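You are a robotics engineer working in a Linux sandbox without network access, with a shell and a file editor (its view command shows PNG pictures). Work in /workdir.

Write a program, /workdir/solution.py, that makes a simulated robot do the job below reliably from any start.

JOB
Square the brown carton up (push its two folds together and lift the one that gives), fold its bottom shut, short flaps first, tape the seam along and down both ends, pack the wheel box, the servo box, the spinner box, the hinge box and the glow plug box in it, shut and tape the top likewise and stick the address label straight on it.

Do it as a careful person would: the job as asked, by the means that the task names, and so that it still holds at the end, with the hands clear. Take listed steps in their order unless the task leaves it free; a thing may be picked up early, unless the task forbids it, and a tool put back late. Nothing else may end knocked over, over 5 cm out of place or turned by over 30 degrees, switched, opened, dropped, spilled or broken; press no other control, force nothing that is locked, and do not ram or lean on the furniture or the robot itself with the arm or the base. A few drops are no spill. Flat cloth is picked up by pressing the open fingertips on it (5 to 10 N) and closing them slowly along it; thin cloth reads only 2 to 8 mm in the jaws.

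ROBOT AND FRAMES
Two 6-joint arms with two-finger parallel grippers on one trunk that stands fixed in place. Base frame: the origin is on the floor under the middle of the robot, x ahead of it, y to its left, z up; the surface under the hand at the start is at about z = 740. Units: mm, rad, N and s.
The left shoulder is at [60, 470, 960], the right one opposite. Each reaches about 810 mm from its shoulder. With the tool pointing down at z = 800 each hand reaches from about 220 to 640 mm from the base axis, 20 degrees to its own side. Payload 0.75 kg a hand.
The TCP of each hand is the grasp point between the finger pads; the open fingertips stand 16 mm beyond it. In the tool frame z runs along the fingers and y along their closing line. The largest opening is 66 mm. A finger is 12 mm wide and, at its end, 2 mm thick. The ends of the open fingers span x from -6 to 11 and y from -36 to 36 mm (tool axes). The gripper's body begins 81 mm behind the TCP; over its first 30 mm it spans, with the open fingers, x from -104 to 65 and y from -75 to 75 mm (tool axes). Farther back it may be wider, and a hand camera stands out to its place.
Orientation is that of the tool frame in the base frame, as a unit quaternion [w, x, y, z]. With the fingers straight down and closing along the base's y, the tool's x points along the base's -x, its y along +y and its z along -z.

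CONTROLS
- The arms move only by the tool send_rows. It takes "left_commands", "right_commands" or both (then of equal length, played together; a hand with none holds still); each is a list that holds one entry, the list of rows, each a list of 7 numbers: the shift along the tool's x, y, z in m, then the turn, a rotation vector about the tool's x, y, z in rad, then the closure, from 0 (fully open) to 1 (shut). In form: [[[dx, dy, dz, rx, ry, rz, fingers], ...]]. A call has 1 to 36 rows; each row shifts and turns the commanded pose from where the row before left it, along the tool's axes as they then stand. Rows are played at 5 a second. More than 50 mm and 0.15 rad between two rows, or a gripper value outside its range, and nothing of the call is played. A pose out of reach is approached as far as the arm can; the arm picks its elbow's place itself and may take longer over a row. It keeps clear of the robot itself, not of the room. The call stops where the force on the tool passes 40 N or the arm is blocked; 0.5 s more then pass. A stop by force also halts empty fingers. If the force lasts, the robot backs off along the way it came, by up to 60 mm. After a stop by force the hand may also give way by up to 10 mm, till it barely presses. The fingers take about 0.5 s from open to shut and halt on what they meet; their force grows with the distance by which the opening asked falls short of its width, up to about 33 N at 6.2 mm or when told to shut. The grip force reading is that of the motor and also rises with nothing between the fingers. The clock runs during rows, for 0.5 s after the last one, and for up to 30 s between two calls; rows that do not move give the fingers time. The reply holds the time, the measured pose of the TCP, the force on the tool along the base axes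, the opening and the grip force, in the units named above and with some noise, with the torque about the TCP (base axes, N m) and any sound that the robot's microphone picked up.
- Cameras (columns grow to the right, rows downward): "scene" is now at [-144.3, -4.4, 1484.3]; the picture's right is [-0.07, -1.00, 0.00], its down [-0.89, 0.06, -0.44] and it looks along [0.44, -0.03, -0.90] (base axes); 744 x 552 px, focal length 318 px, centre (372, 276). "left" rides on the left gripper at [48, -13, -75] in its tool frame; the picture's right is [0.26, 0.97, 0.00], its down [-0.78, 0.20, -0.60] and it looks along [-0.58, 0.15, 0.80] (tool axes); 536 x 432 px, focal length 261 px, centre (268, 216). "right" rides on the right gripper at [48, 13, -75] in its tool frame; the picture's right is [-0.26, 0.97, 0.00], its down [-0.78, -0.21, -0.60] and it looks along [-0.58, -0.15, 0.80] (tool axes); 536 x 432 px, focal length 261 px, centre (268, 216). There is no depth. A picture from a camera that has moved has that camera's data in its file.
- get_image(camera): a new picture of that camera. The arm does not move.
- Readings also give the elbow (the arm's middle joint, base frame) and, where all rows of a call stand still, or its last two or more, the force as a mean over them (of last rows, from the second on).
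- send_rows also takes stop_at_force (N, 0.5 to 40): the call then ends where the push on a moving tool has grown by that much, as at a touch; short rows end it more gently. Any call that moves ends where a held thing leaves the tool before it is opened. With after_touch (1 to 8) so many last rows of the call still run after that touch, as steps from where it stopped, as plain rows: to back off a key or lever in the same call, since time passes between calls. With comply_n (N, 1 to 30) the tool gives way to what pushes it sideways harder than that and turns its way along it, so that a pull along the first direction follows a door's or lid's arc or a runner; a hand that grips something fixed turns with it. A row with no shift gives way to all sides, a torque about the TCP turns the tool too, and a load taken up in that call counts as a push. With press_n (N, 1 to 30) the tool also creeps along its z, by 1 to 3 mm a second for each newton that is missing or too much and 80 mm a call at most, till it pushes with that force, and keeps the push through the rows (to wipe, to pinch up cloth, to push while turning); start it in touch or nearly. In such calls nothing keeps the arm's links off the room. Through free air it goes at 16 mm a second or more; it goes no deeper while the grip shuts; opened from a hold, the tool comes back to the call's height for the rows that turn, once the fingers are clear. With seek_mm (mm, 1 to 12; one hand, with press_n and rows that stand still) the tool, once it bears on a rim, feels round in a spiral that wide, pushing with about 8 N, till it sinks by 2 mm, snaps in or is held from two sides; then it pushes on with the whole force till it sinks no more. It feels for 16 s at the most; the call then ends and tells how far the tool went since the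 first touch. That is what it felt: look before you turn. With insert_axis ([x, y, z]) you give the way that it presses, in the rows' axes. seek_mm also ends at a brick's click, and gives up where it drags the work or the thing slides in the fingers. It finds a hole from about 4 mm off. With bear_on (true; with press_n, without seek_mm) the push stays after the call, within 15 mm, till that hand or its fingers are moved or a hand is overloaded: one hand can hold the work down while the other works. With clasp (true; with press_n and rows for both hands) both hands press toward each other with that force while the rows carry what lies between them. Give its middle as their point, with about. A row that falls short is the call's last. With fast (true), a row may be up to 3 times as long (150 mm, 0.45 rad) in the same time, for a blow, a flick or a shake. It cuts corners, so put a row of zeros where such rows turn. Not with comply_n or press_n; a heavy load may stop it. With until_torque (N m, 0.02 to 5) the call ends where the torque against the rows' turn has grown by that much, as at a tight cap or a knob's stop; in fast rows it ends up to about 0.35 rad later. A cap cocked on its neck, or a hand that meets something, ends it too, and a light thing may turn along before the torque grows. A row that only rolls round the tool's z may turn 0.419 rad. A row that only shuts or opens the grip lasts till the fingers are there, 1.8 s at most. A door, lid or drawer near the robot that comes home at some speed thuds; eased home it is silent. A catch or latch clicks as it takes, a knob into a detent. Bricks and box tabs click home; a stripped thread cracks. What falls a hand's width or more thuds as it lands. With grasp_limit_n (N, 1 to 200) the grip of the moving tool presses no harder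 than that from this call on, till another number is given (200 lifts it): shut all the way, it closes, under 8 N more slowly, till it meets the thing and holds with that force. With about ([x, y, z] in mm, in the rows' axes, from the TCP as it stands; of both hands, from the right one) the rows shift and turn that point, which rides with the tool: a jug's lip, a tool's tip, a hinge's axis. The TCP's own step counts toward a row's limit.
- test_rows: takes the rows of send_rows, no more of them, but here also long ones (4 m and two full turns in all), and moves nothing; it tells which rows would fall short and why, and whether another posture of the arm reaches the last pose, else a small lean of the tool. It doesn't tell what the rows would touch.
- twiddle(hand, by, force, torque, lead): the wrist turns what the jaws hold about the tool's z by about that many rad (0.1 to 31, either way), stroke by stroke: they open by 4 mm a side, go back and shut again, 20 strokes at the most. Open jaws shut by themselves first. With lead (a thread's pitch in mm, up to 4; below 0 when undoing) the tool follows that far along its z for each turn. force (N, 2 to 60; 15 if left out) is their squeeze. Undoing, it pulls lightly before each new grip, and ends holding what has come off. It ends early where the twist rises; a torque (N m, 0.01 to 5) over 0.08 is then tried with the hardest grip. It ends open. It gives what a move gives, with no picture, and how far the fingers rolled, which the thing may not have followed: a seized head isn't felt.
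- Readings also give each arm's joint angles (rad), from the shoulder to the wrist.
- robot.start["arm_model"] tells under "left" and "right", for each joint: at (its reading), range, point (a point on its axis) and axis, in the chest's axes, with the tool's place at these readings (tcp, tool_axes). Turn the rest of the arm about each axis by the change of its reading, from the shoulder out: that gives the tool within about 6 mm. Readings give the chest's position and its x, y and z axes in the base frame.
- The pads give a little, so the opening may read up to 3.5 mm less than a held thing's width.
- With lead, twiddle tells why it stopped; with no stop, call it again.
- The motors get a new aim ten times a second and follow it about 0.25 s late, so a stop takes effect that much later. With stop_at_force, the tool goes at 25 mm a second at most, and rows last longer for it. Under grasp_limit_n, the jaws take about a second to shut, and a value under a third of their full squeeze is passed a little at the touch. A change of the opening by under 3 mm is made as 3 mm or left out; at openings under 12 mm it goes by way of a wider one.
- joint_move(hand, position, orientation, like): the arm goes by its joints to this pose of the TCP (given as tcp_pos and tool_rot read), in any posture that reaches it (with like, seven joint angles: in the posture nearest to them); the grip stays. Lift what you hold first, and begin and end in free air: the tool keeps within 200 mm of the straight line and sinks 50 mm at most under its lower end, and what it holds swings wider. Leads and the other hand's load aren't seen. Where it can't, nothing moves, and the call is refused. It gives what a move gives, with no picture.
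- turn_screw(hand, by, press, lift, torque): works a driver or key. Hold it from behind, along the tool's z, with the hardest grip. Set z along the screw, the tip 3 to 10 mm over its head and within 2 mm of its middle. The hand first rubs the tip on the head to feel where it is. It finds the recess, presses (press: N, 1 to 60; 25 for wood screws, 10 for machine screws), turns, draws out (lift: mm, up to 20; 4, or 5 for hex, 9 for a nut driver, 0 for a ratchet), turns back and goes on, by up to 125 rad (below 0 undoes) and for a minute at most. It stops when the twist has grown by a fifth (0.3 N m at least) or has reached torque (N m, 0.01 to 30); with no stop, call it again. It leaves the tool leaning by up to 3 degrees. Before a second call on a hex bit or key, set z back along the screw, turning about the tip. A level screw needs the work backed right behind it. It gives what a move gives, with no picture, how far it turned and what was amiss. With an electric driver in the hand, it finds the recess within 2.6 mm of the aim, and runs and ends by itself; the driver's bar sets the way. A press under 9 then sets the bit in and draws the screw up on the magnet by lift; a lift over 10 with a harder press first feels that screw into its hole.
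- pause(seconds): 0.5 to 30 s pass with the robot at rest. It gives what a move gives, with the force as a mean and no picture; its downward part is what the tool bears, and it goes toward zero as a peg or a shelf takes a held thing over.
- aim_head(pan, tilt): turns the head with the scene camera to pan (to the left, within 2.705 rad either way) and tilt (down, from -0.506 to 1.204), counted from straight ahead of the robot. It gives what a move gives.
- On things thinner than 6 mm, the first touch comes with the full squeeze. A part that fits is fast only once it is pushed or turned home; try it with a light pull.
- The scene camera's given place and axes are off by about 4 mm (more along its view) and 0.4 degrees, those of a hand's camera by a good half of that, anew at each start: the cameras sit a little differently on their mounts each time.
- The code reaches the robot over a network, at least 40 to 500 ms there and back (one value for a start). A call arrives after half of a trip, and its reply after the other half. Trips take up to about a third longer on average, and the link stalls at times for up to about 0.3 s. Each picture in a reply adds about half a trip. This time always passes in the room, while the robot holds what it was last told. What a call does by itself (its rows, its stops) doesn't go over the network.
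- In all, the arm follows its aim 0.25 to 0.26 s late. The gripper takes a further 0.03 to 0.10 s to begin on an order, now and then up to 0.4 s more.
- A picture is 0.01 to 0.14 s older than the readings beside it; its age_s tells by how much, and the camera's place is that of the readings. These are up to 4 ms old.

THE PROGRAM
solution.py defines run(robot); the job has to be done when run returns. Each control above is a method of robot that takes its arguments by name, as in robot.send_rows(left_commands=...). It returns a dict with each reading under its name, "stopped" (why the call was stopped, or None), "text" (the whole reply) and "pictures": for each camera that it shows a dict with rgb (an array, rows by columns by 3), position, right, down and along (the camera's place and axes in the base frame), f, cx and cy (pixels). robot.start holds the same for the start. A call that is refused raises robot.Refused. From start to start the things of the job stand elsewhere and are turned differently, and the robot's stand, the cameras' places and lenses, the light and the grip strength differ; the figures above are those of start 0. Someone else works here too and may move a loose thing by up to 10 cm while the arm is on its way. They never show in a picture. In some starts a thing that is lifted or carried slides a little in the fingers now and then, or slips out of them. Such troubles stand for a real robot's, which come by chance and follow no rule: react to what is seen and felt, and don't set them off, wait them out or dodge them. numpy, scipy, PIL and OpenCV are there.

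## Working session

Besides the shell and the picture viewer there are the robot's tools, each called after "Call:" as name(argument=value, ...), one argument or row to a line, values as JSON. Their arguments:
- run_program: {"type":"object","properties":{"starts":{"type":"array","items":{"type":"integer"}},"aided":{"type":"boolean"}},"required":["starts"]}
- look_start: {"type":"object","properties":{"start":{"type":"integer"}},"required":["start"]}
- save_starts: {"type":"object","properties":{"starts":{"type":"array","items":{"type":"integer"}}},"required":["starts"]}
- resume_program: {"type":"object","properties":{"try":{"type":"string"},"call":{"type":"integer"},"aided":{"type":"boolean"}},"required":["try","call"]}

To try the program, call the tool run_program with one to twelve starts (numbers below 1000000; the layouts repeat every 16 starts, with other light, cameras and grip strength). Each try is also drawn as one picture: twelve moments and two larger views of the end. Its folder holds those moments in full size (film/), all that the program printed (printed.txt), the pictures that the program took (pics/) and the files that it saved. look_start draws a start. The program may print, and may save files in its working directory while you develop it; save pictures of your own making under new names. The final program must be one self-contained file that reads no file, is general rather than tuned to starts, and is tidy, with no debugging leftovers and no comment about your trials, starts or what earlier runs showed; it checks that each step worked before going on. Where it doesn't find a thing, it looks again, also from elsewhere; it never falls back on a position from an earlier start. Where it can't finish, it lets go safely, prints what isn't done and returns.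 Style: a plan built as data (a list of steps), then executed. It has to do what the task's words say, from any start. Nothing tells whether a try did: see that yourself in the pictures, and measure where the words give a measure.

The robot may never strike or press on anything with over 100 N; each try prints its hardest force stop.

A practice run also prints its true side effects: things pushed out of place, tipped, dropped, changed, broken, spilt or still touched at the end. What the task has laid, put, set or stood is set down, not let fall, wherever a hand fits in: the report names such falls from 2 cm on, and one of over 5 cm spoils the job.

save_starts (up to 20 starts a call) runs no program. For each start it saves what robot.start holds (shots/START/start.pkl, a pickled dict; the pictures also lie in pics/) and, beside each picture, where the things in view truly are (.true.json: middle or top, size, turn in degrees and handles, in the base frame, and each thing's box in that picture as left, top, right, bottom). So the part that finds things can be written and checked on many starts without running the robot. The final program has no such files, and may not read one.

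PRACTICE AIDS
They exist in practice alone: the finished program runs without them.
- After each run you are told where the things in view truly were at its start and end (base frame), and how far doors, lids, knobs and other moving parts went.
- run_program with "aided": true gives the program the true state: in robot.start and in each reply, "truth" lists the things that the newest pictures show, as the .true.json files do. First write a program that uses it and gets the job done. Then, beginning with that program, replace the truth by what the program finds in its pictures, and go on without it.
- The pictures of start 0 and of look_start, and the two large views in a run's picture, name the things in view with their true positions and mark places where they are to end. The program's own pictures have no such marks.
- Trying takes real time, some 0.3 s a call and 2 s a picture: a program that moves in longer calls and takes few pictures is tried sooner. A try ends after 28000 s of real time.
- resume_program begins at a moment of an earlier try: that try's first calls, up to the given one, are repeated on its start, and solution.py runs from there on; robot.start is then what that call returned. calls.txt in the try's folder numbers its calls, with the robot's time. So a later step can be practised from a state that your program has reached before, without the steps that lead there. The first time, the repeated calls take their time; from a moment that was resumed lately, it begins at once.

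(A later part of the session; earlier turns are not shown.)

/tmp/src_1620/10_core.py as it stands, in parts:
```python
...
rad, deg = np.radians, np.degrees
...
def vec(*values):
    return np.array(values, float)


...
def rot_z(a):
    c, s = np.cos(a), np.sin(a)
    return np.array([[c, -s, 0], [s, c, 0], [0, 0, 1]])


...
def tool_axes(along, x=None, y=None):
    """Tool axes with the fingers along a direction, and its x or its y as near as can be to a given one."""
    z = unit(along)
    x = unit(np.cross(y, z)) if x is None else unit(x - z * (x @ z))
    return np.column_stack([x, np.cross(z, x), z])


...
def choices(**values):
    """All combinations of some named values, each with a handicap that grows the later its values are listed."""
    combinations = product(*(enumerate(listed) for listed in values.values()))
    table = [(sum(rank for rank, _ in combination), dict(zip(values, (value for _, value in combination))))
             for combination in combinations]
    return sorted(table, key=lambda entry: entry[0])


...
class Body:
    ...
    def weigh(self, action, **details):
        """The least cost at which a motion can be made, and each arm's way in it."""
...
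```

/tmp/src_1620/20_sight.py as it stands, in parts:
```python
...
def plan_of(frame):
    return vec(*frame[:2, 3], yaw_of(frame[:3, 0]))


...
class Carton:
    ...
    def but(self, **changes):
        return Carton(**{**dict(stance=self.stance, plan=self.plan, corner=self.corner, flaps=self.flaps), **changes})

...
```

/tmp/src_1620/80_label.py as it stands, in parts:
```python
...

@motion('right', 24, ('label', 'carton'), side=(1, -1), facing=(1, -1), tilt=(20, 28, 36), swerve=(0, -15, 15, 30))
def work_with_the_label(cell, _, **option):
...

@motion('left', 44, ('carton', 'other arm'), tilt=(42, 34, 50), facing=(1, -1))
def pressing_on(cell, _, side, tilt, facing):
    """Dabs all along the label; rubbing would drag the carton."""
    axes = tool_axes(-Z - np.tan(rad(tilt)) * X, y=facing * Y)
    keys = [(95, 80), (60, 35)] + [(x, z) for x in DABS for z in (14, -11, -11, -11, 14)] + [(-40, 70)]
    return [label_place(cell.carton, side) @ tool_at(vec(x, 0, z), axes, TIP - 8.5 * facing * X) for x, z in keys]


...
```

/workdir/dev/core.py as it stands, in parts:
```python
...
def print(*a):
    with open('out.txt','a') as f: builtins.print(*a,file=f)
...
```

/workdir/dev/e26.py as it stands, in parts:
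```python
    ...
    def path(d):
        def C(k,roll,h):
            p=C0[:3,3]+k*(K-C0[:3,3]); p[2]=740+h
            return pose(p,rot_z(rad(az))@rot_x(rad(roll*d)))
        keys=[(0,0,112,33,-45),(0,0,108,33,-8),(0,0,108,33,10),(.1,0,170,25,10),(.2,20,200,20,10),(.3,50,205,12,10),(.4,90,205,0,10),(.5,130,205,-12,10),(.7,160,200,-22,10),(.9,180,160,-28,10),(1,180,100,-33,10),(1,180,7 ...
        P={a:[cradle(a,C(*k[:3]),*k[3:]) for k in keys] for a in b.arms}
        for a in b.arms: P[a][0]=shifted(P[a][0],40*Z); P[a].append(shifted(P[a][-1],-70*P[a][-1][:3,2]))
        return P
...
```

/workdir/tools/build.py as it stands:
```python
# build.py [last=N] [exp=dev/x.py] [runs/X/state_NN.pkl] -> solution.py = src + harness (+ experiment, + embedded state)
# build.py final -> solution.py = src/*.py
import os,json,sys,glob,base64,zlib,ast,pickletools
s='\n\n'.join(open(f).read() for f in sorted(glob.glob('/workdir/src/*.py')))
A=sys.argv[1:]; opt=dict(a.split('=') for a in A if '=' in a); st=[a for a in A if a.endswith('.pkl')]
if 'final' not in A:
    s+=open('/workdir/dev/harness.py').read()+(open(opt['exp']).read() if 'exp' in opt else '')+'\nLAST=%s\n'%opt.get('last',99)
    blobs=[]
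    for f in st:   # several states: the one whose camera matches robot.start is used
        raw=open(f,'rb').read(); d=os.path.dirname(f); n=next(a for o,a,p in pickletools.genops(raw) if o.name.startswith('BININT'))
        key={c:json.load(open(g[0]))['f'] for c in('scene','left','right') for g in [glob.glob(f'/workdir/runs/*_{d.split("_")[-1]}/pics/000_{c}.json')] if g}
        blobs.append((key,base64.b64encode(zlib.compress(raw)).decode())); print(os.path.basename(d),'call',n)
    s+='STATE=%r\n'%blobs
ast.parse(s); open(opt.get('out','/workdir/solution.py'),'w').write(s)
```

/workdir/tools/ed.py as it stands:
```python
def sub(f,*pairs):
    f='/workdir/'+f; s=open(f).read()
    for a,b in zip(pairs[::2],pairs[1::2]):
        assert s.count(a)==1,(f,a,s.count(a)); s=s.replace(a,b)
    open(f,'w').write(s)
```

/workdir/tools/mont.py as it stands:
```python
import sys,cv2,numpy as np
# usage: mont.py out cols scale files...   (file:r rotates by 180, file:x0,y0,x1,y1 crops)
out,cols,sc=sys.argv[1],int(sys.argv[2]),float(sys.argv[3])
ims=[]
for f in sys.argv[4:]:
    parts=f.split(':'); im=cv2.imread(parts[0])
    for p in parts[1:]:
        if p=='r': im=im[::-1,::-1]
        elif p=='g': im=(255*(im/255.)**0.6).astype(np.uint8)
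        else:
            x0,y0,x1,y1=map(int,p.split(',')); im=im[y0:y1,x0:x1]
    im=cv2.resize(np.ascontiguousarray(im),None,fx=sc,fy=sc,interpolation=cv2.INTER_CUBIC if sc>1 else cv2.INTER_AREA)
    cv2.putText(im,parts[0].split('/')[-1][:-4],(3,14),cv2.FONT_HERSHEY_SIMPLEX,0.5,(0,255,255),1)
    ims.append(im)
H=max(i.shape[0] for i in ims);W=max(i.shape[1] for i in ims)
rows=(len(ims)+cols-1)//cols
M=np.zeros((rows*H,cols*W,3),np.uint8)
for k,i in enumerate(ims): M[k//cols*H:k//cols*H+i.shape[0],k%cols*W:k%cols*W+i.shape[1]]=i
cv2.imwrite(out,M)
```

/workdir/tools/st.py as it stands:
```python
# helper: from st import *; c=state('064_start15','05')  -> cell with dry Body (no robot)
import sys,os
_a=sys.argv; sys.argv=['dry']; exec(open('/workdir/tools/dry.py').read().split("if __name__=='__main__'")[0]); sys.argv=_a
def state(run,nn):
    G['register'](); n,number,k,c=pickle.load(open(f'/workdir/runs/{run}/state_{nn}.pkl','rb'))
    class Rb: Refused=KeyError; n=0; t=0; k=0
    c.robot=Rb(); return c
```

```bash
cd /workdir; grep -n "def is_at_taping" -B22 -A8 src/70_boxes.py src/50_carton.py | cut -d- -f2- | cut -c1-140; grep -h "way work_with_the_label" runs/126_start*/out.txt runs/119_start*/out.txt | cut -c1-140 | sort | uniq -c | sort -k12 | awk '{print $6,$8,$10,$12,$14,$16,$18,$20}' | sort | head -30; for r in runs/126_start*/ runs/119_start*/; do grep -A12 "== 25 " $r/out.txt | grep " carton " | head -1 | cut -c1-50; done | sort | tr '\n' ';'
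```

```text
212-        axes = rot_z(cell.carton.corner - PI / 2) @ tool_axes(along, y=facing * X)
213-        return frame @ pose((-arm.sign * (LENGTH + CARD) / 2, 0, 108 + up), axes)
214-
215-    first, last = cell.carton.frame, cell.carton.but(plan=place).frame
216-    return ([pinch(first, 55), pinch(first)] + [pinch(blend(first, last, k / 4), 4) for k in range(5)]
217-            + [pinch(last), pinch(last, 55)])
218-
219-
220-def shift_carton(cell, place):
221-    ways = cell.approach(carry_by_the_flaps, place=place)
222-    cell.move(legs(ways, 1, 2), speed=100)
223-    cell.pinch('flaps', dict.fromkeys(cell.arms, 10), 9)
224-    cell.move(legs(ways, 2, -1), speed=80)
225-    cell.carton = cell.carton.but(plan=place)
226-    cell.grip(dict.fromkeys(cell.arms, 30))
227-    cell.move(legs(ways, -1))
228-
229-
230-def bring_to_taping(cell):
231-    shift_carton(cell, cell.taping_place)
232-
233-
src/50_carton.py:234:def is_at_taping(cell):
235-    cell.see_carton()
236-    return stands_at(cell, cell.taping_place)
237-
238-
239-# The share of the way, the roll, the height of the grip, the hands' tilt, how far they press, the speed.
240-TURNING = [(0, 0, 152, 33, -45, 0), (0, 0, 108, 33, -8, 100), (0, 0, 108, 33, 10, 30), (0, 0, 108, 33, 10, 30),
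241-           (0.1, 0, 170, 25, 10, 100), (0.2, 20, 200, 20, 10, 100), (0.3, 50, 205, 12, 10, 120),
242-           (0.4, 90, 205, 0, 10, 120), (0.5, 130, 205, -12, 10, 120), (0.7, 160, 200, -22, 10, 120),
1, 1, 28, -15} 10.0 0.17 0.44 1.29
1, 1, 28, -15} 10.1 0.16 0.34 1.18
1, 1, 28, -15} 10.1 0.17 0.38 1.22
1, 1, 28, -15} 10.2 0.16 0.34 1.16
1, 1, 28, -15} 10.4 0.16 0.45 1.31
1, 1, 28, -15} 10.6 0.15 0.44 1.24
1, 1, 28, -15} 11.1 0.13 0.41 1.24
1, 1, 28, -15} 11.1 0.13 0.44 1.21
1, 1, 28, -15} 11.4 0.13 0.45 1.19
1, 1, 28, -15} 11.9 0.12 0.46 1.23
1, 1, 28, -15} 12.2 0.10 0.37 1.20
1, 1, 28, -15} 12.2 0.10 0.44 1.22
1, 1, 28, -15} 14.3 0.02 0.37 1.01
1, 1, 28, -15} 15.4 0.03 0.31 0.87
1, 1, 28, -15} 8.0 0.24 0.48 1.50
1, 1, 28, -15} 8.0 0.24 0.48 1.53
1, 1, 28, -15} 9.4 0.19 0.40 1.26
1, 1, 28, -15} 9.7 0.18 0.38 1.25
1, 1, 28, -15} 9.7 0.18 0.38 1.28
1, 1, 28, 0} 8.5 0.17 0.50 0.85
1, 1, 36, -15} 15.8 0.38 0.11 1.02
1, 1, 36, -15} 16.8 0.24 0.10 0.73
1, 1, 36, -15} 19.7 0.07 0.17 0.89
   carton upright [340. -89.] az 141 corner 91 [83;   carton upright [345. -85.] az 141 corner 90 [82;   carton upright [370. -88.] az 145 corner 90 [83;   carton upright [376. -85.] az 143 corner 91 [83;   carton upright [376. -90.] az 143 corner 90 [80;   carton upright [378. -88.] az 142 corner 90 [85;   carton upright [378. -90.] az 143 corner 90 [84;   carton upright [378. -92.] az 142 corner 89 [80;   carton upright [378. -93.] az 144 corner 89 [82;   carton upright [380. -82.] az 142 corner 90 [80;   carton upright [380. -82.] az 143 corner 91 [92;   carton upright [380. -89.] az 142 corner 90 [82;   carton upright [381. -87.] az 141 corner 91 [86;   carton upright [382. -84.] az 143 corner 88 [81;   carton upright [382. -86.] az 144 corner 90 [83;   carton upright [382. -91.] az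 142 corner 91 [84;   carton upright [384. -88.] az 141 corner 89 [81;   carton upright [387. -84.] az 143 corner 91 [83;   carton upright [422. -87.] az 144 corner 88 [77;   carton upright [423. -89.] az 142 corner 88 [77;   carton upright [426. -84.] az 146 corner 89 [79;   carton upright [426. -87.] az 145 corner 89 [80;   carton upright [427. -94.] az 142 corner 87 [76;
```

```bash
cd /workdir; grep -n "def stands_at" -A6 src/*.py; cat > /tmp/t6.py <<'E'
import sys,time; sys.path.insert(0,'/workdir/tools')
from st import *
globals().update(G)
run=sys.argv[1]
c=state(run,'25'); a=c.right
print(run,c.mat[:3,3],plan_of(c.label),c.carton.plan)
T=c.taping_place
W=work_with_the_label
acts={'old':W,'new':W._replace(options=choices(side=(1,-1),facing=(1,-1),tilt=(20,28,36),swerve=(0,-15,-30,15)))}
for name,act in acts.items():
  for az in(132,140,146,152):
    row=[]
    for dx,dy in((0,0),(15,0),(15,-15),(15,15),(-15,0)):
        c.carton=c.carton.but(plan=vec(T[0]+dx,T[1]+dy,rad(az))); w=c.weigh(act)
        row.append('%5.1f %-17s'%(w[0],list(w[1][a].option.values()) if w[1] else ''))
    print(name,az,*row)
E
(python3 /tmp/t6.py 126_start172 > /tmp/o0.txt & python3 /tmp/t6.py 126_start170 > /tmp/o1.txt; wait); cat /tmp/o0.txt /tmp/o1.txt
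```

```text
src/50_carton.py:197:def stands_at(cell, place):
src/50_carton.py-198-    return norm(cell.carton.plan[:2] - place[:2]) < 22 and abs(wrap(cell.carton.plan[2] - place[2])) < rad(9)
src/50_carton.py-199-
src/50_carton.py-200-
src/50_carton.py-201-def is_stood_up(cell):
src/50_carton.py-202-    fallen = cell.carton.but(stance='lying', plan=cell.carton.plan - (0, 0, PI / 2))
src/50_carton.py-203-    cell.see_carton(cell.carton.but(corner=rad(84)), *[fallen] * (cell.carton.stance != 'lying'))
126_start172 [511.2 -84.5 740. ] [ 669.6 -351.5   -0. ] [426.8 -93.9   2.5]
old 132   9.0 [1, 1, 28, -15]     9.8 [1, 1, 28, -15]    10.4 [1, 1, 28, -15]     9.3 [1, 1, 28, -15]     8.3 [1, 1, 28, -15]  
old 140  14.0 [1, 1, 28, -15]    16.6 [1, 1, 36, -15]    16.3 [1, 1, 36, -15]    14.7 [1, -1, 28, -15]   13.0 [1, 1, 28, -15]  
old 146   inf                     inf                     inf                    17.7 [1, 1, 36, -15]    22.2 [1, 1, 36, -15]  
old 152   inf                     inf                     inf                     inf                     inf                  
new 132   7.4 [1, 1, 20, -30]     7.4 [1, 1, 20, -30]     7.4 [1, 1, 20, -30]     7.4 [1, 1, 20, -30]     7.4 [1, 1, 20, -30]  
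new 140   8.0 [1, 1, 20, -30]     8.6 [1, 1, 20, -30]     8.8 [1, 1, 28, -30]     8.0 [1, 1, 20, -30]     7.5 [1, 1, 20, -30]  
new 146  10.3 [1, 1, 28, -30]    11.1 [1, 1, 28, -30]    11.7 [1, 1, 28, -30]    10.5 [1, 1, 28, -30]     9.5 [1, 1, 28, -30]  
new 152  14.0 [1, 1, 28, -30]    15.1 [1, 1, 28, -30]    15.6 [1, 1, 28, -30]    14.7 [1, 1, 28, -30]    13.0 [1, 1, 28, -30]  
126_start170 [ 516.3 -137.7  740. ] [ 610.  -411.1   -0.2] [426.7 -87.4   2.5]
old 132   8.0 [1, 1, 28, -15]     8.8 [1, -1, 28, -15]    9.3 [1, -1, 28, -15]    8.2 [1, -1, 28, -15]    7.9 [1, 1, 28, -15]  
old 140  13.0 [1, -1, 28, -15]   14.1 [1, -1, 28, -15]   14.6 [1, -1, 28, -15]   13.7 [1, -1, 28, -15]   11.9 [1, -1, 28, -15] 
old 146  21.7 [1, -1, 36, -15]    inf                     inf                     inf                    20.2 [1, 1, 36, -15]  
old 152   inf                     inf                     inf                     inf                     inf                  
new 132   7.7 [1, 1, 20, -30]     7.7 [1, 1, 20, -30]     7.7 [1, 1, 20, -30]     7.7 [1, 1, 20, -30]     7.7 [1, 1, 20, -30]  
new 140   7.8 [1, 1, 20, -30]     7.9 [1, 1, 20, -30]     8.2 [1, 1, 20, -30]     7.9 [1, 1, 20, -30]     7.8 [1, 1, 20, -30]  
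new 146   9.2 [1, 1, 28, -30]    10.1 [1, 1, 28, -30]    10.6 [1, 1, 28, -30]     9.5 [1, 1, 28, -30]     9.1 [1, 1, 28, -30]  
new 152  13.0 [1, 1, 28, -30]    14.2 [1, 1, 28, -30]    14.7 [1, 1, 28, -30]    13.8 [1, -1, 28, -30]   12.0 [1, 1, 28, -30]  
```

```bash
cd /workdir; sed -i 's/tilt=(20, 28, 36), swerve=(0, -15, 15, 30))/tilt=(28, 20, 36), swerve=(-15, 0, -28, 15))/' src/80_label.py; sed -i "s/^acts=.*/acts={'new':W}/" /tmp/t6.py; for p in "172 170" "174 176" "167 182"; do set -- $p; (python3 /tmp/t6.py 126_start$1 > /tmp/o0.txt & python3 /tmp/t6.py 126_start$2 > /tmp/o1.txt; wait); cat /tmp/o0.txt /tmp/o1.txt | cut -c1-135; done; grep -h -A1 "^@motion" src/*.py | grep "^def " | tr '\n' ' '; cat > dev/x33.py <<'E'
work_with_the_label=work_with_the_label._replace(options=choices(side=(1,-1),facing=(1,-1),tilt=(28,),swerve=(-28,)))
E
python3 tools/build.py exp=dev/x33.py runs/126_start172/state_25.pkl runs/126_start170/state_25.pkl runs/126_start174/state_25.pkl
```

```text
126_start172 [511.2 -84.5 740. ] [ 669.6 -351.5   -0. ] [426.8 -93.9   2.5]
new 132   7.0 [1, 1, 28, -15]     7.6 [1, 1, 28, -28]     7.7 [1, 1, 28, -28]     7.3 [1, 1, 28, -15]     6.3 [1, 1, 28, -15]  
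new 140   7.8 [1, 1, 28, -28]     7.8 [1, 1, 28, -28]     8.2 [1, 1, 28, -28]     7.8 [1, 1, 28, -28]     7.7 [1, 1, 28, -28]  
new 146  10.3 [1, 1, 28, -28]    11.2 [1, 1, 28, -28]    11.8 [1, 1, 28, -28]    10.7 [1, 1, 28, -28]     9.5 [1, 1, 28, -28]  
new 152  14.2 [1, 1, 28, -28]    18.2 [1, 1, 36, -28]    18.6 [1, 1, 36, -28]    15.1 [1, -1, 28, -28]   13.2 [1, 1, 28, -28]  
126_start170 [ 516.3 -137.7  740. ] [ 610.  -411.1   -0.2] [426.7 -87.4   2.5]
new 132   6.0 [1, 1, 28, -15]     6.8 [1, -1, 28, -15]    7.3 [1, -1, 28, -15]    6.2 [1, -1, 28, -15]    5.9 [1, 1, 28, -15]  
new 140   8.0 [1, 1, 28, -28]     8.1 [1, 1, 28, -28]     8.1 [1, 1, 28, -28]     8.1 [1, 1, 28, -28]     8.0 [1, 1, 28, -28]  
new 146   9.3 [1, 1, 28, -28]    10.2 [1, 1, 28, -28]    10.8 [1, 1, 28, -28]     9.7 [1, 1, 28, -28]     8.4 [1, 1, 28, -28]  
new 152  13.3 [1, 1, 28, -28]    14.6 [1, -1, 28, -28]   15.0 [1, -1, 28, -28]   14.2 [1, -1, 28, -28]   12.2 [1, 1, 28, -28]  
126_start174 [515.7 -36.  740. ] [ 654. -304.   -0.] [422.6 -87.    2.5]
new 132   7.1 [1, 1, 28, -15]     7.8 [1, 1, 28, -28]     7.9 [1, 1, 28, -28]     7.6 [1, 1, 28, -15]     6.8 [1, 1, 28, -15]  
new 140   8.0 [1, 1, 28, -28]     8.0 [1, 1, 28, -28]     8.0 [1, 1, 28, -28]     8.0 [1, 1, 28, -28]     7.9 [1, 1, 28, -28]  
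new 146   9.1 [1, 1, 28, -28]    10.1 [1, 1, 28, -28]    10.6 [1, 1, 28, -28]     9.6 [1, 1, 28, -28]     8.3 [1, 1, 28, -28]  
new 152  13.2 [1, 1, 28, -28]    14.6 [1, 1, 28, -28]    15.0 [1, 1, 28, -28]    14.3 [1, 1, 28, -28]    12.1 [1, 1, 28, -28]  
126_start176 [ 363.6 -186.7  740. ] [ 480.9 -462.    -0.1] [339.9 -88.7   2.5]
new 132   6.0 [1, 1, 28, -15]     6.0 [1, 1, 28, -15]     6.0 [1, 1, 28, -15]     6.0 [1, 1, 28, -15]     5.9 [1, 1, 28, -15]  
new 140   6.2 [1, -1, 28, -15]    6.9 [1, -1, 28, -15]    7.5 [1, -1, 28, -15]    6.4 [1, -1, 28, -15]    6.1 [1, 1, 28, -15]  
new 146   8.0 [1, 1, 28, -28]     8.1 [1, -1, 28, -28]    8.1 [1, -1, 28, -28]    8.1 [1, -1, 28, -28]    8.0 [1, 1, 28, -28]  
new 152   8.2 [1, -1, 28, -28]    8.9 [1, -1, 28, -28]    9.5 [1, -1, 28, -28]    8.4 [1, -1, 28, -28]    8.1 [1, 1, 28, -28]  
126_start167 [413.4 -37.7 740. ] [ 550.7 -329.2   -0. ] [377.6 -93.3   2.5]
new 132   5.9 [1, 1, 28, -15]     5.9 [1, 1, 28, -15]     5.9 [1, 1, 28, -15]     5.9 [1, 1, 28, -15]     5.8 [1, 1, 28, -15]  
new 140   7.9 [1, 1, 28, -28]     7.9 [1, 1, 28, -28]     8.0 [1, 1, 28, -28]     7.9 [1, 1, 28, -28]     7.6 [1, -1, 28, -15] 
new 146   8.0 [1, 1, 28, -28]     8.1 [1, 1, 28, -28]     8.6 [1, 1, 28, -28]     8.0 [1, 1, 28, -28]     8.0 [1, 1, 28, -28]  
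new 152  10.6 [1, 1, 28, -28]    11.5 [1, -1, 28, -28]   12.0 [1, -1, 28, -28]   11.0 [1, -1, 28, -28]    9.7 [1, 1, 28, -28]  
126_start182 [ 470.7 -187.9  740. ] [ 652.  -472.4   -0.1] [386.9 -84.4   2.5]
new 132   5.4 [1, 1, 28, -15]     5.5 [1, 1, 28, -15]     5.6 [1, -1, 28, -15]    5.5 [1, 1, 28, -15]     5.3 [1, 1, 28, -15]  
new 140   6.6 [1, -1, 28, -15]    7.5 [1, 1, 28, -28]     7.5 [1, 1, 28, -28]     7.1 [1, -1, 28, -15]    5.7 [1, -1, 28, -15] 
new 146   7.5 [1, 1, 28, -28]     7.6 [1, 1, 28, -28]     7.6 [1, 1, 28, -28]     7.6 [1, 1, 28, -28]     7.5 [1, 1, 28, -28]  
new 152   8.6 [1, 1, 28, -28]     9.6 [1, 1, 28, -28]    10.1 [1, 1, 28, -28]     9.1 [1, 1, 28, -28]     7.8 [1, 1, 28, -28]  
def push_on_the_folds(cell, arm, offset, skew, facing, level=0, deepest=12, wedged=1): def nudge_of_the_flat_carton(cell, _, offset, travel, facing, tilt, turn): def lift_by_the_flap(cell, _, tilt, lag, swerve, facing): def carry_by_the_flaps(cell, arm, place, tilt, facing, lean): def roll_over(cell, arm, direction, steeper): def short_fold(cell, arm, deepest, side, lean): def long_fold(cell, arm, facing, tilt, lean): def push_outward(cell, arm, lean): def work_with_the_gun(cell, _, tilt, roll, swivel): def righting_of_the_gun(cell, _, tilt, facing, direction, skew): def hold_on_both_flaps(cell, _, tilt, facing): def hold_beside_the_seam(cell, _, lean): def grasp_of_a_box(cell, _, name, **grasp): def carrying_aside(cell, arm, name, spot, quarter, pitch, skew, side): def lowering_into_the_carton(cell, _, name, lie): def work_with_the_label(cell, _, **option): def laying_of_the_label(cell, arm, side): def pressing_on(cell, _, side, tilt, facing): 126_start172 call 343
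126_start170 call 360
126_start174 call 321
```

Call:
resume_program(
  try="126_start172",
  call=343,
)

```text
start 172: the program ran to its end; ended at 856 s after 25 calls; force stops 0; side effects: none; picture: runs/131_start172/film.png
truly, at the start (base frame, mm): brown carton middle [473.0, 3.0, 742.0], turned -93.0 degrees; wheel box middle [507.0, 196.0, 753.0], turned -73.0 degrees; brown carton inside top [428.0, 5.0, 818.0], turned -93.0 degrees; servo box middle [511.0, 380.0, 755.0], turned 103.0 degrees; spinner box middle [401.0, 241.0, 760.0], turned -103.0 degrees; hinge box middle [705.0, 275.0, 750.0], turned -126.0 degrees; glow plug box middle [503.0, 285.0, 751.0], turned -10.0 degrees; address label middle [671.0, -352.0, 815.0], turned -91.0 degrees; brown carton back bottom flap middle [375.0, -141.0, 751.0], turned to 0.0 degrees (shut 90.0, open 0.0); brown carton front bottom flap middle [384.0, 8.0, 742.0], turned to 0.0 degrees (shut 90.0, open 0.0); brown carton left bottom flap middle [390.0, 43.0, 748.0], turned to 0.0 degrees (shut 90.0, open 0.0); brown carton back wall middle [463.0, -147.0, 751.0], turned to 178.0 degrees (shut 90.0, open 0.0); brown carton left wall middle [475.0, 38.0, 748.0], turned to 2.0 degrees (shut 90.0, open 0.0); brown carton back top flap middle [552.0, -152.0, 751.0], turned to 0.0 degrees (shut 90.0, open 0.0); brown carton front top flap middle [561.0, -3.0, 742.0], turned to 0.0 degrees (shut 90.0, open 0.0); brown carton left top flap middle [559.0, 33.0, 748.0], turned to 0.0 degrees (shut 90.0, open 0.0)
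truly, at the end (base frame, mm): brown carton middle [482.0, -38.0, 792.0], turned -39.0 degrees; wheel box middle [370.0, -74.0, 760.0], turned -128.0 degrees; servo box middle [409.0, -124.0, 758.0], turned 51.0 degrees; spinner box middle [451.0, -63.0, 763.0], turned 49.0 degrees; hinge box middle [461.0, -166.0, 757.0], turned -128.0 degrees; glow plug box middle [506.0, -110.0, 758.0], turned 53.0 degrees; address label middle [416.0, -124.0, 846.0], turned 51.0 degrees; brown carton back top flap middle [412.0, -130.0, 843.0], turned to 90.2 degrees (shut 90.0, open 0.0); brown carton back wall middle [389.0, -160.0, 792.0], turned to 91.7 degrees (shut 90.0, open 0.0); brown carton right top flap middle [492.0, -146.0, 837.0], turned to 93.1 degrees (shut 90.0, open 0.0); blue tape gun middle [561.0, -520.0, 769.0], turned -1.0 degrees; brown carton right wall middle [522.0, -169.0, 792.0], turned to 88.3 degrees (shut 90.0, open 0.0); brown carton left top flap middle [378.0, -52.0, 839.0], turned to 90.5 degrees (shut 90.0, open 0.0); brown carton front top flap middle [458.0, -67.0, 843.0], turned to 90.3 degrees (shut 90.0, open 0.0)
truly, parts that move: brown carton back bottom flap turns from 90 (shut) to 0 (open) degrees: 0 at the start, -6.3 to 90.4 on the way, 90 at the end; brown carton front bottom flap turns from 90 (shut) to 0 (open) degrees: 0 at the start, -1.4 to 90.4 on the way, 90 at the end; brown carton left bottom flap turns from 90 (shut) to 0 (open) degrees: 0 at the start, 0 to 154.6 on the way, 89.7 at the end; brown carton back wall turns from 90 (shut) to 0 (open) degrees: 178 at the start, 49 to 178 on the way, 91.7 at the end; brown carton left wall turns from 90 (shut) to 0 (open) degrees: 2 at the start, 2 to 131 on the way, 88.3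 at the end; brown carton back top flap turns from 90 (shut) to 0 (open) degrees: 0 at the start, -44.2 to 90.4 on the way, 90.2 at the end; brown carton front top flap turns from 90 (shut) to 0 (open) degrees: 0 at the start, -45.6 to 90.4 on the way, 90.3 at the end; brown carton left top flap turns from 90 (shut) to 0 (open) degrees: 0 at the start, -5.8 to 149 on the way, 90.5 at the end
```

Call:
resume_program(
  try="126_start170",
  call=360,
)

```text
start 170: the program ran to its end; ended at 868 s after 25 calls; force stops 0; side effects: none; picture: runs/132_start170/film.png
truly, at the start (base frame, mm): wheel box middle [396.0, 140.0, 753.0], turned 118.0 degrees; brown carton inside top [472.0, -41.0, 818.0], turned -87.0 degrees; servo box middle [444.0, 253.0, 755.0], turned -134.0 degrees; spinner box middle [536.0, 239.0, 760.0], turned 52.0 degrees; hinge box middle [637.0, 283.0, 750.0], turned 144.0 degrees; glow plug box middle [529.0, 126.0, 751.0], turned 36.0 degrees; address label middle [607.0, -408.0, 815.0], turned -101.0 degrees; brown carton left bottom flap middle [429.0, -8.0, 748.0], turned to 0.0 degrees (shut 90.0, open 0.0); brown carton front bottom flap middle [427.0, -44.0, 742.0], turned to 0.0 degrees (shut 90.0, open 0.0); brown carton back bottom flap middle [436.0, -193.0, 751.0], turned to 0.0 degrees (shut 90.0, open 0.0); brown carton left wall middle [514.0, -3.0, 748.0], turned to 2.0 degrees (shut 90.0, open 0.0); brown carton back wall middle [525.0, -188.0, 751.0], turned to 178.0 degrees (shut 90.0, open 0.0)
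truly, at the end (base frame, mm): address label middle [410.0, -116.0, 845.0], turned 54.0 degrees; brown carton back top flap middle [412.0, -121.0, 843.0], turned to 90.2 degrees (shut 90.0, open 0.0); brown carton back wall middle [390.0, -152.0, 792.0], turned to 92.4 degrees (shut 90.0, open 0.0); brown carton right top flap middle [491.0, -133.0, 836.0], turned to 94.6 degrees (shut 90.0, open 0.0); label feeder middle [633.0, -413.0, 777.0], turned -101.0 degrees; blue tape gun middle [567.0, -565.0, 769.0], turned -1.0 degrees; brown carton right wall middle [523.0, -154.0, 792.0], turned to 87.6 degrees (shut 90.0, open 0.0); brown carton left top flap middle [374.0, -44.0, 839.0], turned to 90.6 degrees (shut 90.0, open 0.0)
truly, parts that move: brown carton left bottom flap turns from 90 (shut) to 0 (open) degrees: 0 at the start, 0 to 155.5 on the way, 89.7 at the end; brown carton front bottom flap turns from 90 (shut) to 0 (open) degrees: 0 at the start, -0.4 to 90.4 on the way, 90 at the end; brown carton back bottom flap turns from 90 (shut) to 0 (open) degrees: 0 at the start, -6.6 to 90.4 on the way, 90 at the end; brown carton left wall turns from 90 (shut) to 0 (open) degrees: 2 at the start, 2 to 135 on the way, 87.6 at the end; brown carton back wall turns from 90 (shut) to 0 (open) degrees: 178 at the start, 45 to 178 on the way, 92.4 at the end; brown carton left top flap turns from 90 (shut) to 0 (open) degrees: 0 at the start, -0.4 to 149.1 on the way, 90.6 at the end; brown carton front top flap turns from 90 (shut) to 0 (open) degrees: 0 at the start, -43.5 to 90.4 on the way, 90.3 at the end; brown carton back top flap turns from 90 (shut) to 0 (open) degrees: 0 at the start, -45.2 to 90.4 on the way, 90.2 at the end
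```

```bash
cd /workdir; for r in 131_start172 132_start170; do grep "way \|held\| on \[\|TROUBLE\|CHECK\|END\|TEXT" runs/$r/out.txt | cut -c1-150; done; ls runs/131_start172/v* runs/132_start170/v* | grep png | tr '\n' ' '; a=$(ls runs/131_start172/v*s.png | tail -1); b=$(ls runs/132_start170/v*s.png | tail -1); python3 tools/mont.py /tmp/m.png 2 4 $a:320,180,470,300 $b:320,180,470,300
```

```text
   way work_with_the_label r {'side': 1, 'facing': 1, 'tilt': 28, 'swerve': -28} cost 5.7 slack 0.24 q5 0.46 q3 1.31 {}
   held [-3.2 -0.2] -0.0 1.00
   way laying_of_the_label r {'side': 1} cost 0.5 slack 0.25 q5 1.38 q3 1.32 {}
   way pressing_on l {'tilt': 50, 'facing': 1, 'side': 1} cost 8.2 slack 0.16 q5 0.45 q3 0.72 {'other arm': -41}
   on [-4.6 32.3] -0.5 1.00
END 368 856s
   way work_with_the_label r {'side': 1, 'facing': 1, 'tilt': 28, 'swerve': -28} cost 5.6 slack 0.25 q5 0.47 q3 1.20 {}
   held [ 1.7 -0.2] -0.0 1.00
   way laying_of_the_label r {'side': 1} cost 0.6 slack 0.25 q5 1.37 q3 1.19 {}
   way pressing_on l {'tilt': 50, 'facing': 1, 'side': 1} cost 7.7 slack 0.18 q5 0.50 q3 0.78 {'other arm': -41}
   on [-1.4 35.6] -0.2 1.00
END 385 867s
runs/131_start172/v088s.png runs/131_start172/v089s.png runs/131_start172/v090s.png runs/131_start172/v091s.png runs/131_start172/v092s.png runs/131_start172/v093s.png runs/131_start172/v094s.png runs/132_start170/v090s.png runs/132_start170/v091s.png runs/132_start170/v092s.png runs/132_start170/v093s.png runs/132_start170/v094s.png runs/132_start170/v095s.png runs/132_start170/v096s.png 
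```

View /tmp/m.png

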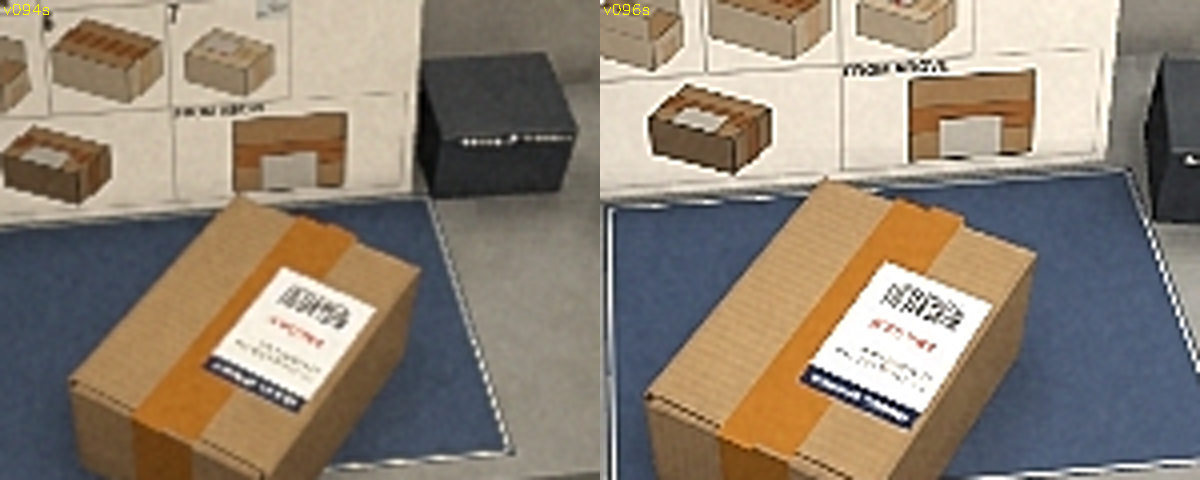

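```bash
cd /workdir; grep -n "approach(\|choose(" src/50_carton.py src/70_boxes.py | cut -c1-170; cat > /tmp/t7.py <<'E'
import sys,time; sys.path.insert(0,'/workdir/tools')
from st import *
globals().update(G)
T0=time.time()
for run in sys.argv[1:]:
  run='126_start'+run
  for nn,jobs in (('05',[(short_fold,dict(deepest=172))]),('06',[(long_fold,{})]),('07',[(work_with_the_gun,{}),(hold_on_both_flaps,{}),(hold_beside_the_seam,{})]),('11',[(roll_over,{})]),
                ('19',[(short_fold,dict(deepest=155))]),('20',[(long_fold,{})]),('21',[(work_with_the_gun,{}),(hold_on_both_flaps,{}),(hold_beside_the_seam,{})]),('26',[(pressing_on,dict(side=1))])):
    c=state(run,nn); T=c.taping_place; base=c.carton
    for act,det in jobs:
        bad=[]
        for dx,dy,da in((12,-10,7),(12,12,7),(-12,0,7),(10,0,-6),(-10,10,-6)):
            c.carton=base.but(plan=T+vec(dx,dy,rad(da)))
            if not c.weigh(act,**det)[1]: bad.append((dx,dy,da))
        if bad: print(run,nn,act.make.__name__,bad,flush=True)
  print(run,'done %.0f'%(time.time()-T0),flush=True)
E
(OMP_NUM_THREADS=1 timeout 170 python3 /tmp/t7.py 172 176 182 167 > /tmp/o0.txt 2>&1 & OMP_NUM_THREADS=1 timeout 170 python3 /tmp/t7.py 170 174 181 173 > /tmp/o1.txt 2>&1; wait); cat /tmp/o0.txt /tmp/o1.txt | cut -c1-160
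```

```text
src/50_carton.py:78:    (left, right), ways = cell.arms, cell.approach(push_on_the_folds)
src/50_carton.py:151:    ways = cell.approach(nudge_of_the_flat_carton, **nudge)
src/50_carton.py:188:    arm, ways = cell.right, cell.approach(lift_by_the_flap)
src/50_carton.py:221:    ways = cell.approach(carry_by_the_flaps, place=place)
src/50_carton.py:264:    cell.move(legs(cell.approach(roll_over), 1), speed=[key[5] for key in TURNING[1:]] + [80])
src/50_carton.py:318:    ways, count = cell.approach(short_fold, deepest=deepest), 2 + len(SHORT_FOLD)
src/50_carton.py:357:    ways = cell.approach(long_fold)
src/50_carton.py:383:    cell.move(legs(cell.approach(push_outward), 1), speed=[80] * 6 + [40] * 3 + [100] * 3)
src/70_boxes.py:93:    way = cell.approach(at_box(cell, action, name), box_stays, name=name)[arm]
src/70_boxes.py:124:        track = cell.supposing(boxes={}, carton=carton).choose(push_on_the_folds)[cell.left].track
src/70_boxes.py:211:    way = cell.approach(lowering_into_the_carton, name=name, lie=cell.boxes[name][1])[arm]
126_start172 26 pressing_on [(12, -10, 7)]
126_start172 done 5
126_start176 done 10
126_start182 done 15
126_start167 done 20
126_start170 26 pressing_on [(12, -10, 7)]
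126_start170 done 5
126_start174 26 pressing_on [(12, -10, 7)]
126_start174 done 10
126_start181 done 15
126_start173 done 20
```

```bash
cd /workdir; python3 - <<'E'
exec(open('/workdir/tools/ed.py').read())
sub('src/80_label.py',
"""tilt=(42, 34, 50), facing=(1, -1))
def pressing_on(cell, _, side, tilt, facing):""","""tilt=(42, 34, 50), facing=(1, -1), swerve=(0, -15))
def pressing_on(cell, _, side, tilt, facing, swerve):""",
"""    axes = tool_axes(-Z - np.tan(rad(tilt)) * X, y=facing * Y)
    keys = [(95, 80)""","""    axes = rot_z(rad(swerve)) @ tool_axes(-Z - np.tan(rad(tilt)) * X, y=facing * Y)
    keys = [(95, 80)""")
E
grep -n "LABEL_HALF =\|LABEL_HALF,.*=" src/*.py; cat > /tmp/t8.py <<'E'
import sys,time; sys.path.insert(0,'/workdir/tools')
from st import *
globals().update(G)
for run in sys.argv[1:]:
  c=state('126_start'+run,'26'); T=c.taping_place; base=c.carton; print(run,T[:2])
  for name,act in(('old',pressing_on._replace(options=choices(tilt=(42,34,50),facing=(1,-1),swerve=(0,)))),('new',pressing_on)):
    for da in(0,4,8):
      row=[]
      for dx,dy in((-5,5),(0,0),(0,-10),(12,-10),(15,-18)):
        c.carton=base.but(plan=T+vec(dx,dy,rad(da))); w=c.weigh(act,side=1)
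        row.append('%5.1f %-14s'%(w[0],list(w[1][c.left].option.values())[:3] if w[1] else ''))
      print(name,da,*row)
E
(python3 /tmp/t8.py 172 > /tmp/o0.txt 2>&1 & python3 /tmp/t8.py 167 > /tmp/o1.txt 2>&1; wait); cat /tmp/o0.txt /tmp/o1.txt
```

```text
src/30_finders.py:18:LABEL_HALF, FEEDER_HEIGHT = vec(57, 38, 0), 74.0
172 [426.2 -92. ]
old 0   6.4 [50, 1, 0]       7.5 [50, 1, 0]       9.1 [50, 1, 0]      10.3 [50, 1, 0]       inf               
old 4   7.2 [50, 1, 0]       8.3 [50, 1, 0]      10.2 [50, 1, 0]      13.0 [50, 1, 0]       inf               
old 8   8.1 [50, 1, 0]       9.5 [50, 1, 0]      13.6 [50, 1, 0]       inf                  inf               
new 0   6.4 [50, 1, 0]       7.5 [50, 1, 0]       9.1 [50, 1, 0]      10.3 [50, 1, 0]      16.3 [50, 1, -15]  
new 4   6.4 [42, 1, -15]     8.3 [50, 1, 0]      10.2 [50, 1, 0]      13.0 [50, 1, 0]      14.5 [50, 1, -15]  
new 8   7.0 [42, 1, -15]     9.5 [50, 1, 0]      10.3 [50, 1, -15]    11.6 [50, 1, -15]    13.7 [50, 1, -15]  
167 [380. -92.]
old 0   3.4 [42, 1, 0]       4.1 [42, 1, 0]       5.8 [42, 1, 0]       6.8 [42, 1, 0]       7.8 [50, 1, 0]    
old 4   3.9 [42, 1, 0]       5.0 [42, 1, 0]       7.1 [42, 1, 0]       8.3 [50, -1, 0]      9.9 [50, -1, 0]   
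old 8   5.2 [42, 1, 0]       6.0 [42, 1, 0]       8.6 [50, -1, 0]      9.4 [50, -1, 0]     11.8 [50, -1, 0]   
new 0   3.4 [42, 1, 0]       4.1 [42, 1, 0]       5.5 [42, -1, -15]    6.4 [42, -1, -15]    7.8 [50, 1, 0]    
new 4   3.9 [42, 1, 0]       4.4 [42, 1, -15]     5.2 [42, 1, -15]     6.1 [42, 1, -15]     7.8 [42, 1, -15]  
new 8   4.4 [42, 1, -15]     4.4 [42, 1, -15]     5.7 [42, 1, -15]     6.7 [42, 1, -15]     7.9 [50, 1, -15]  
```

```bash
cd /workdir/tools; (python3 dry.py 12 0 > /tmp/a.txt 2>&1 & python3 dry.py 10 6 > /tmp/b.txt 2>&1; wait); grep -h "#####\|label\|pressing\|GAVE\|Trace\|TROUBLE\|sim " /tmp/a.txt /tmp/b.txt | cut -c1-150; cd ..; awk 'length>120{print FILENAME": "FNR}' src/*.py; python3 tools/build.py final; mkdir -p /tmp/src_1745; cp src/* /tmp/src_1745/
```

```text
##### 12 mat (515, -85) gun [ 466. -527.    0.]
   sim 694s cpu 16s
##### 0 mat (365, -185) gun [ 312.  -686.     0.2]
   sim 705s cpu 18s
##### 10 mat (515, -135) gun [ 473. -575.   -0.]
2    way push_on_the_folds r {facing: 1, skew: -15, offset: -34} cost 10.5 slack 0.52 q5 0.73 q3 1.83 {label: -2}
3    way push_on_the_folds r {facing: 1, skew: -15, offset: -34} cost 10.5 slack 0.52 q5 0.73 q3 1.83 {label: -2}
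   sim 692s cpu 16s
##### 6 mat (465, -185) gun [ 447.  -647.    -0.2]
   sim 713s cpu 19s
```

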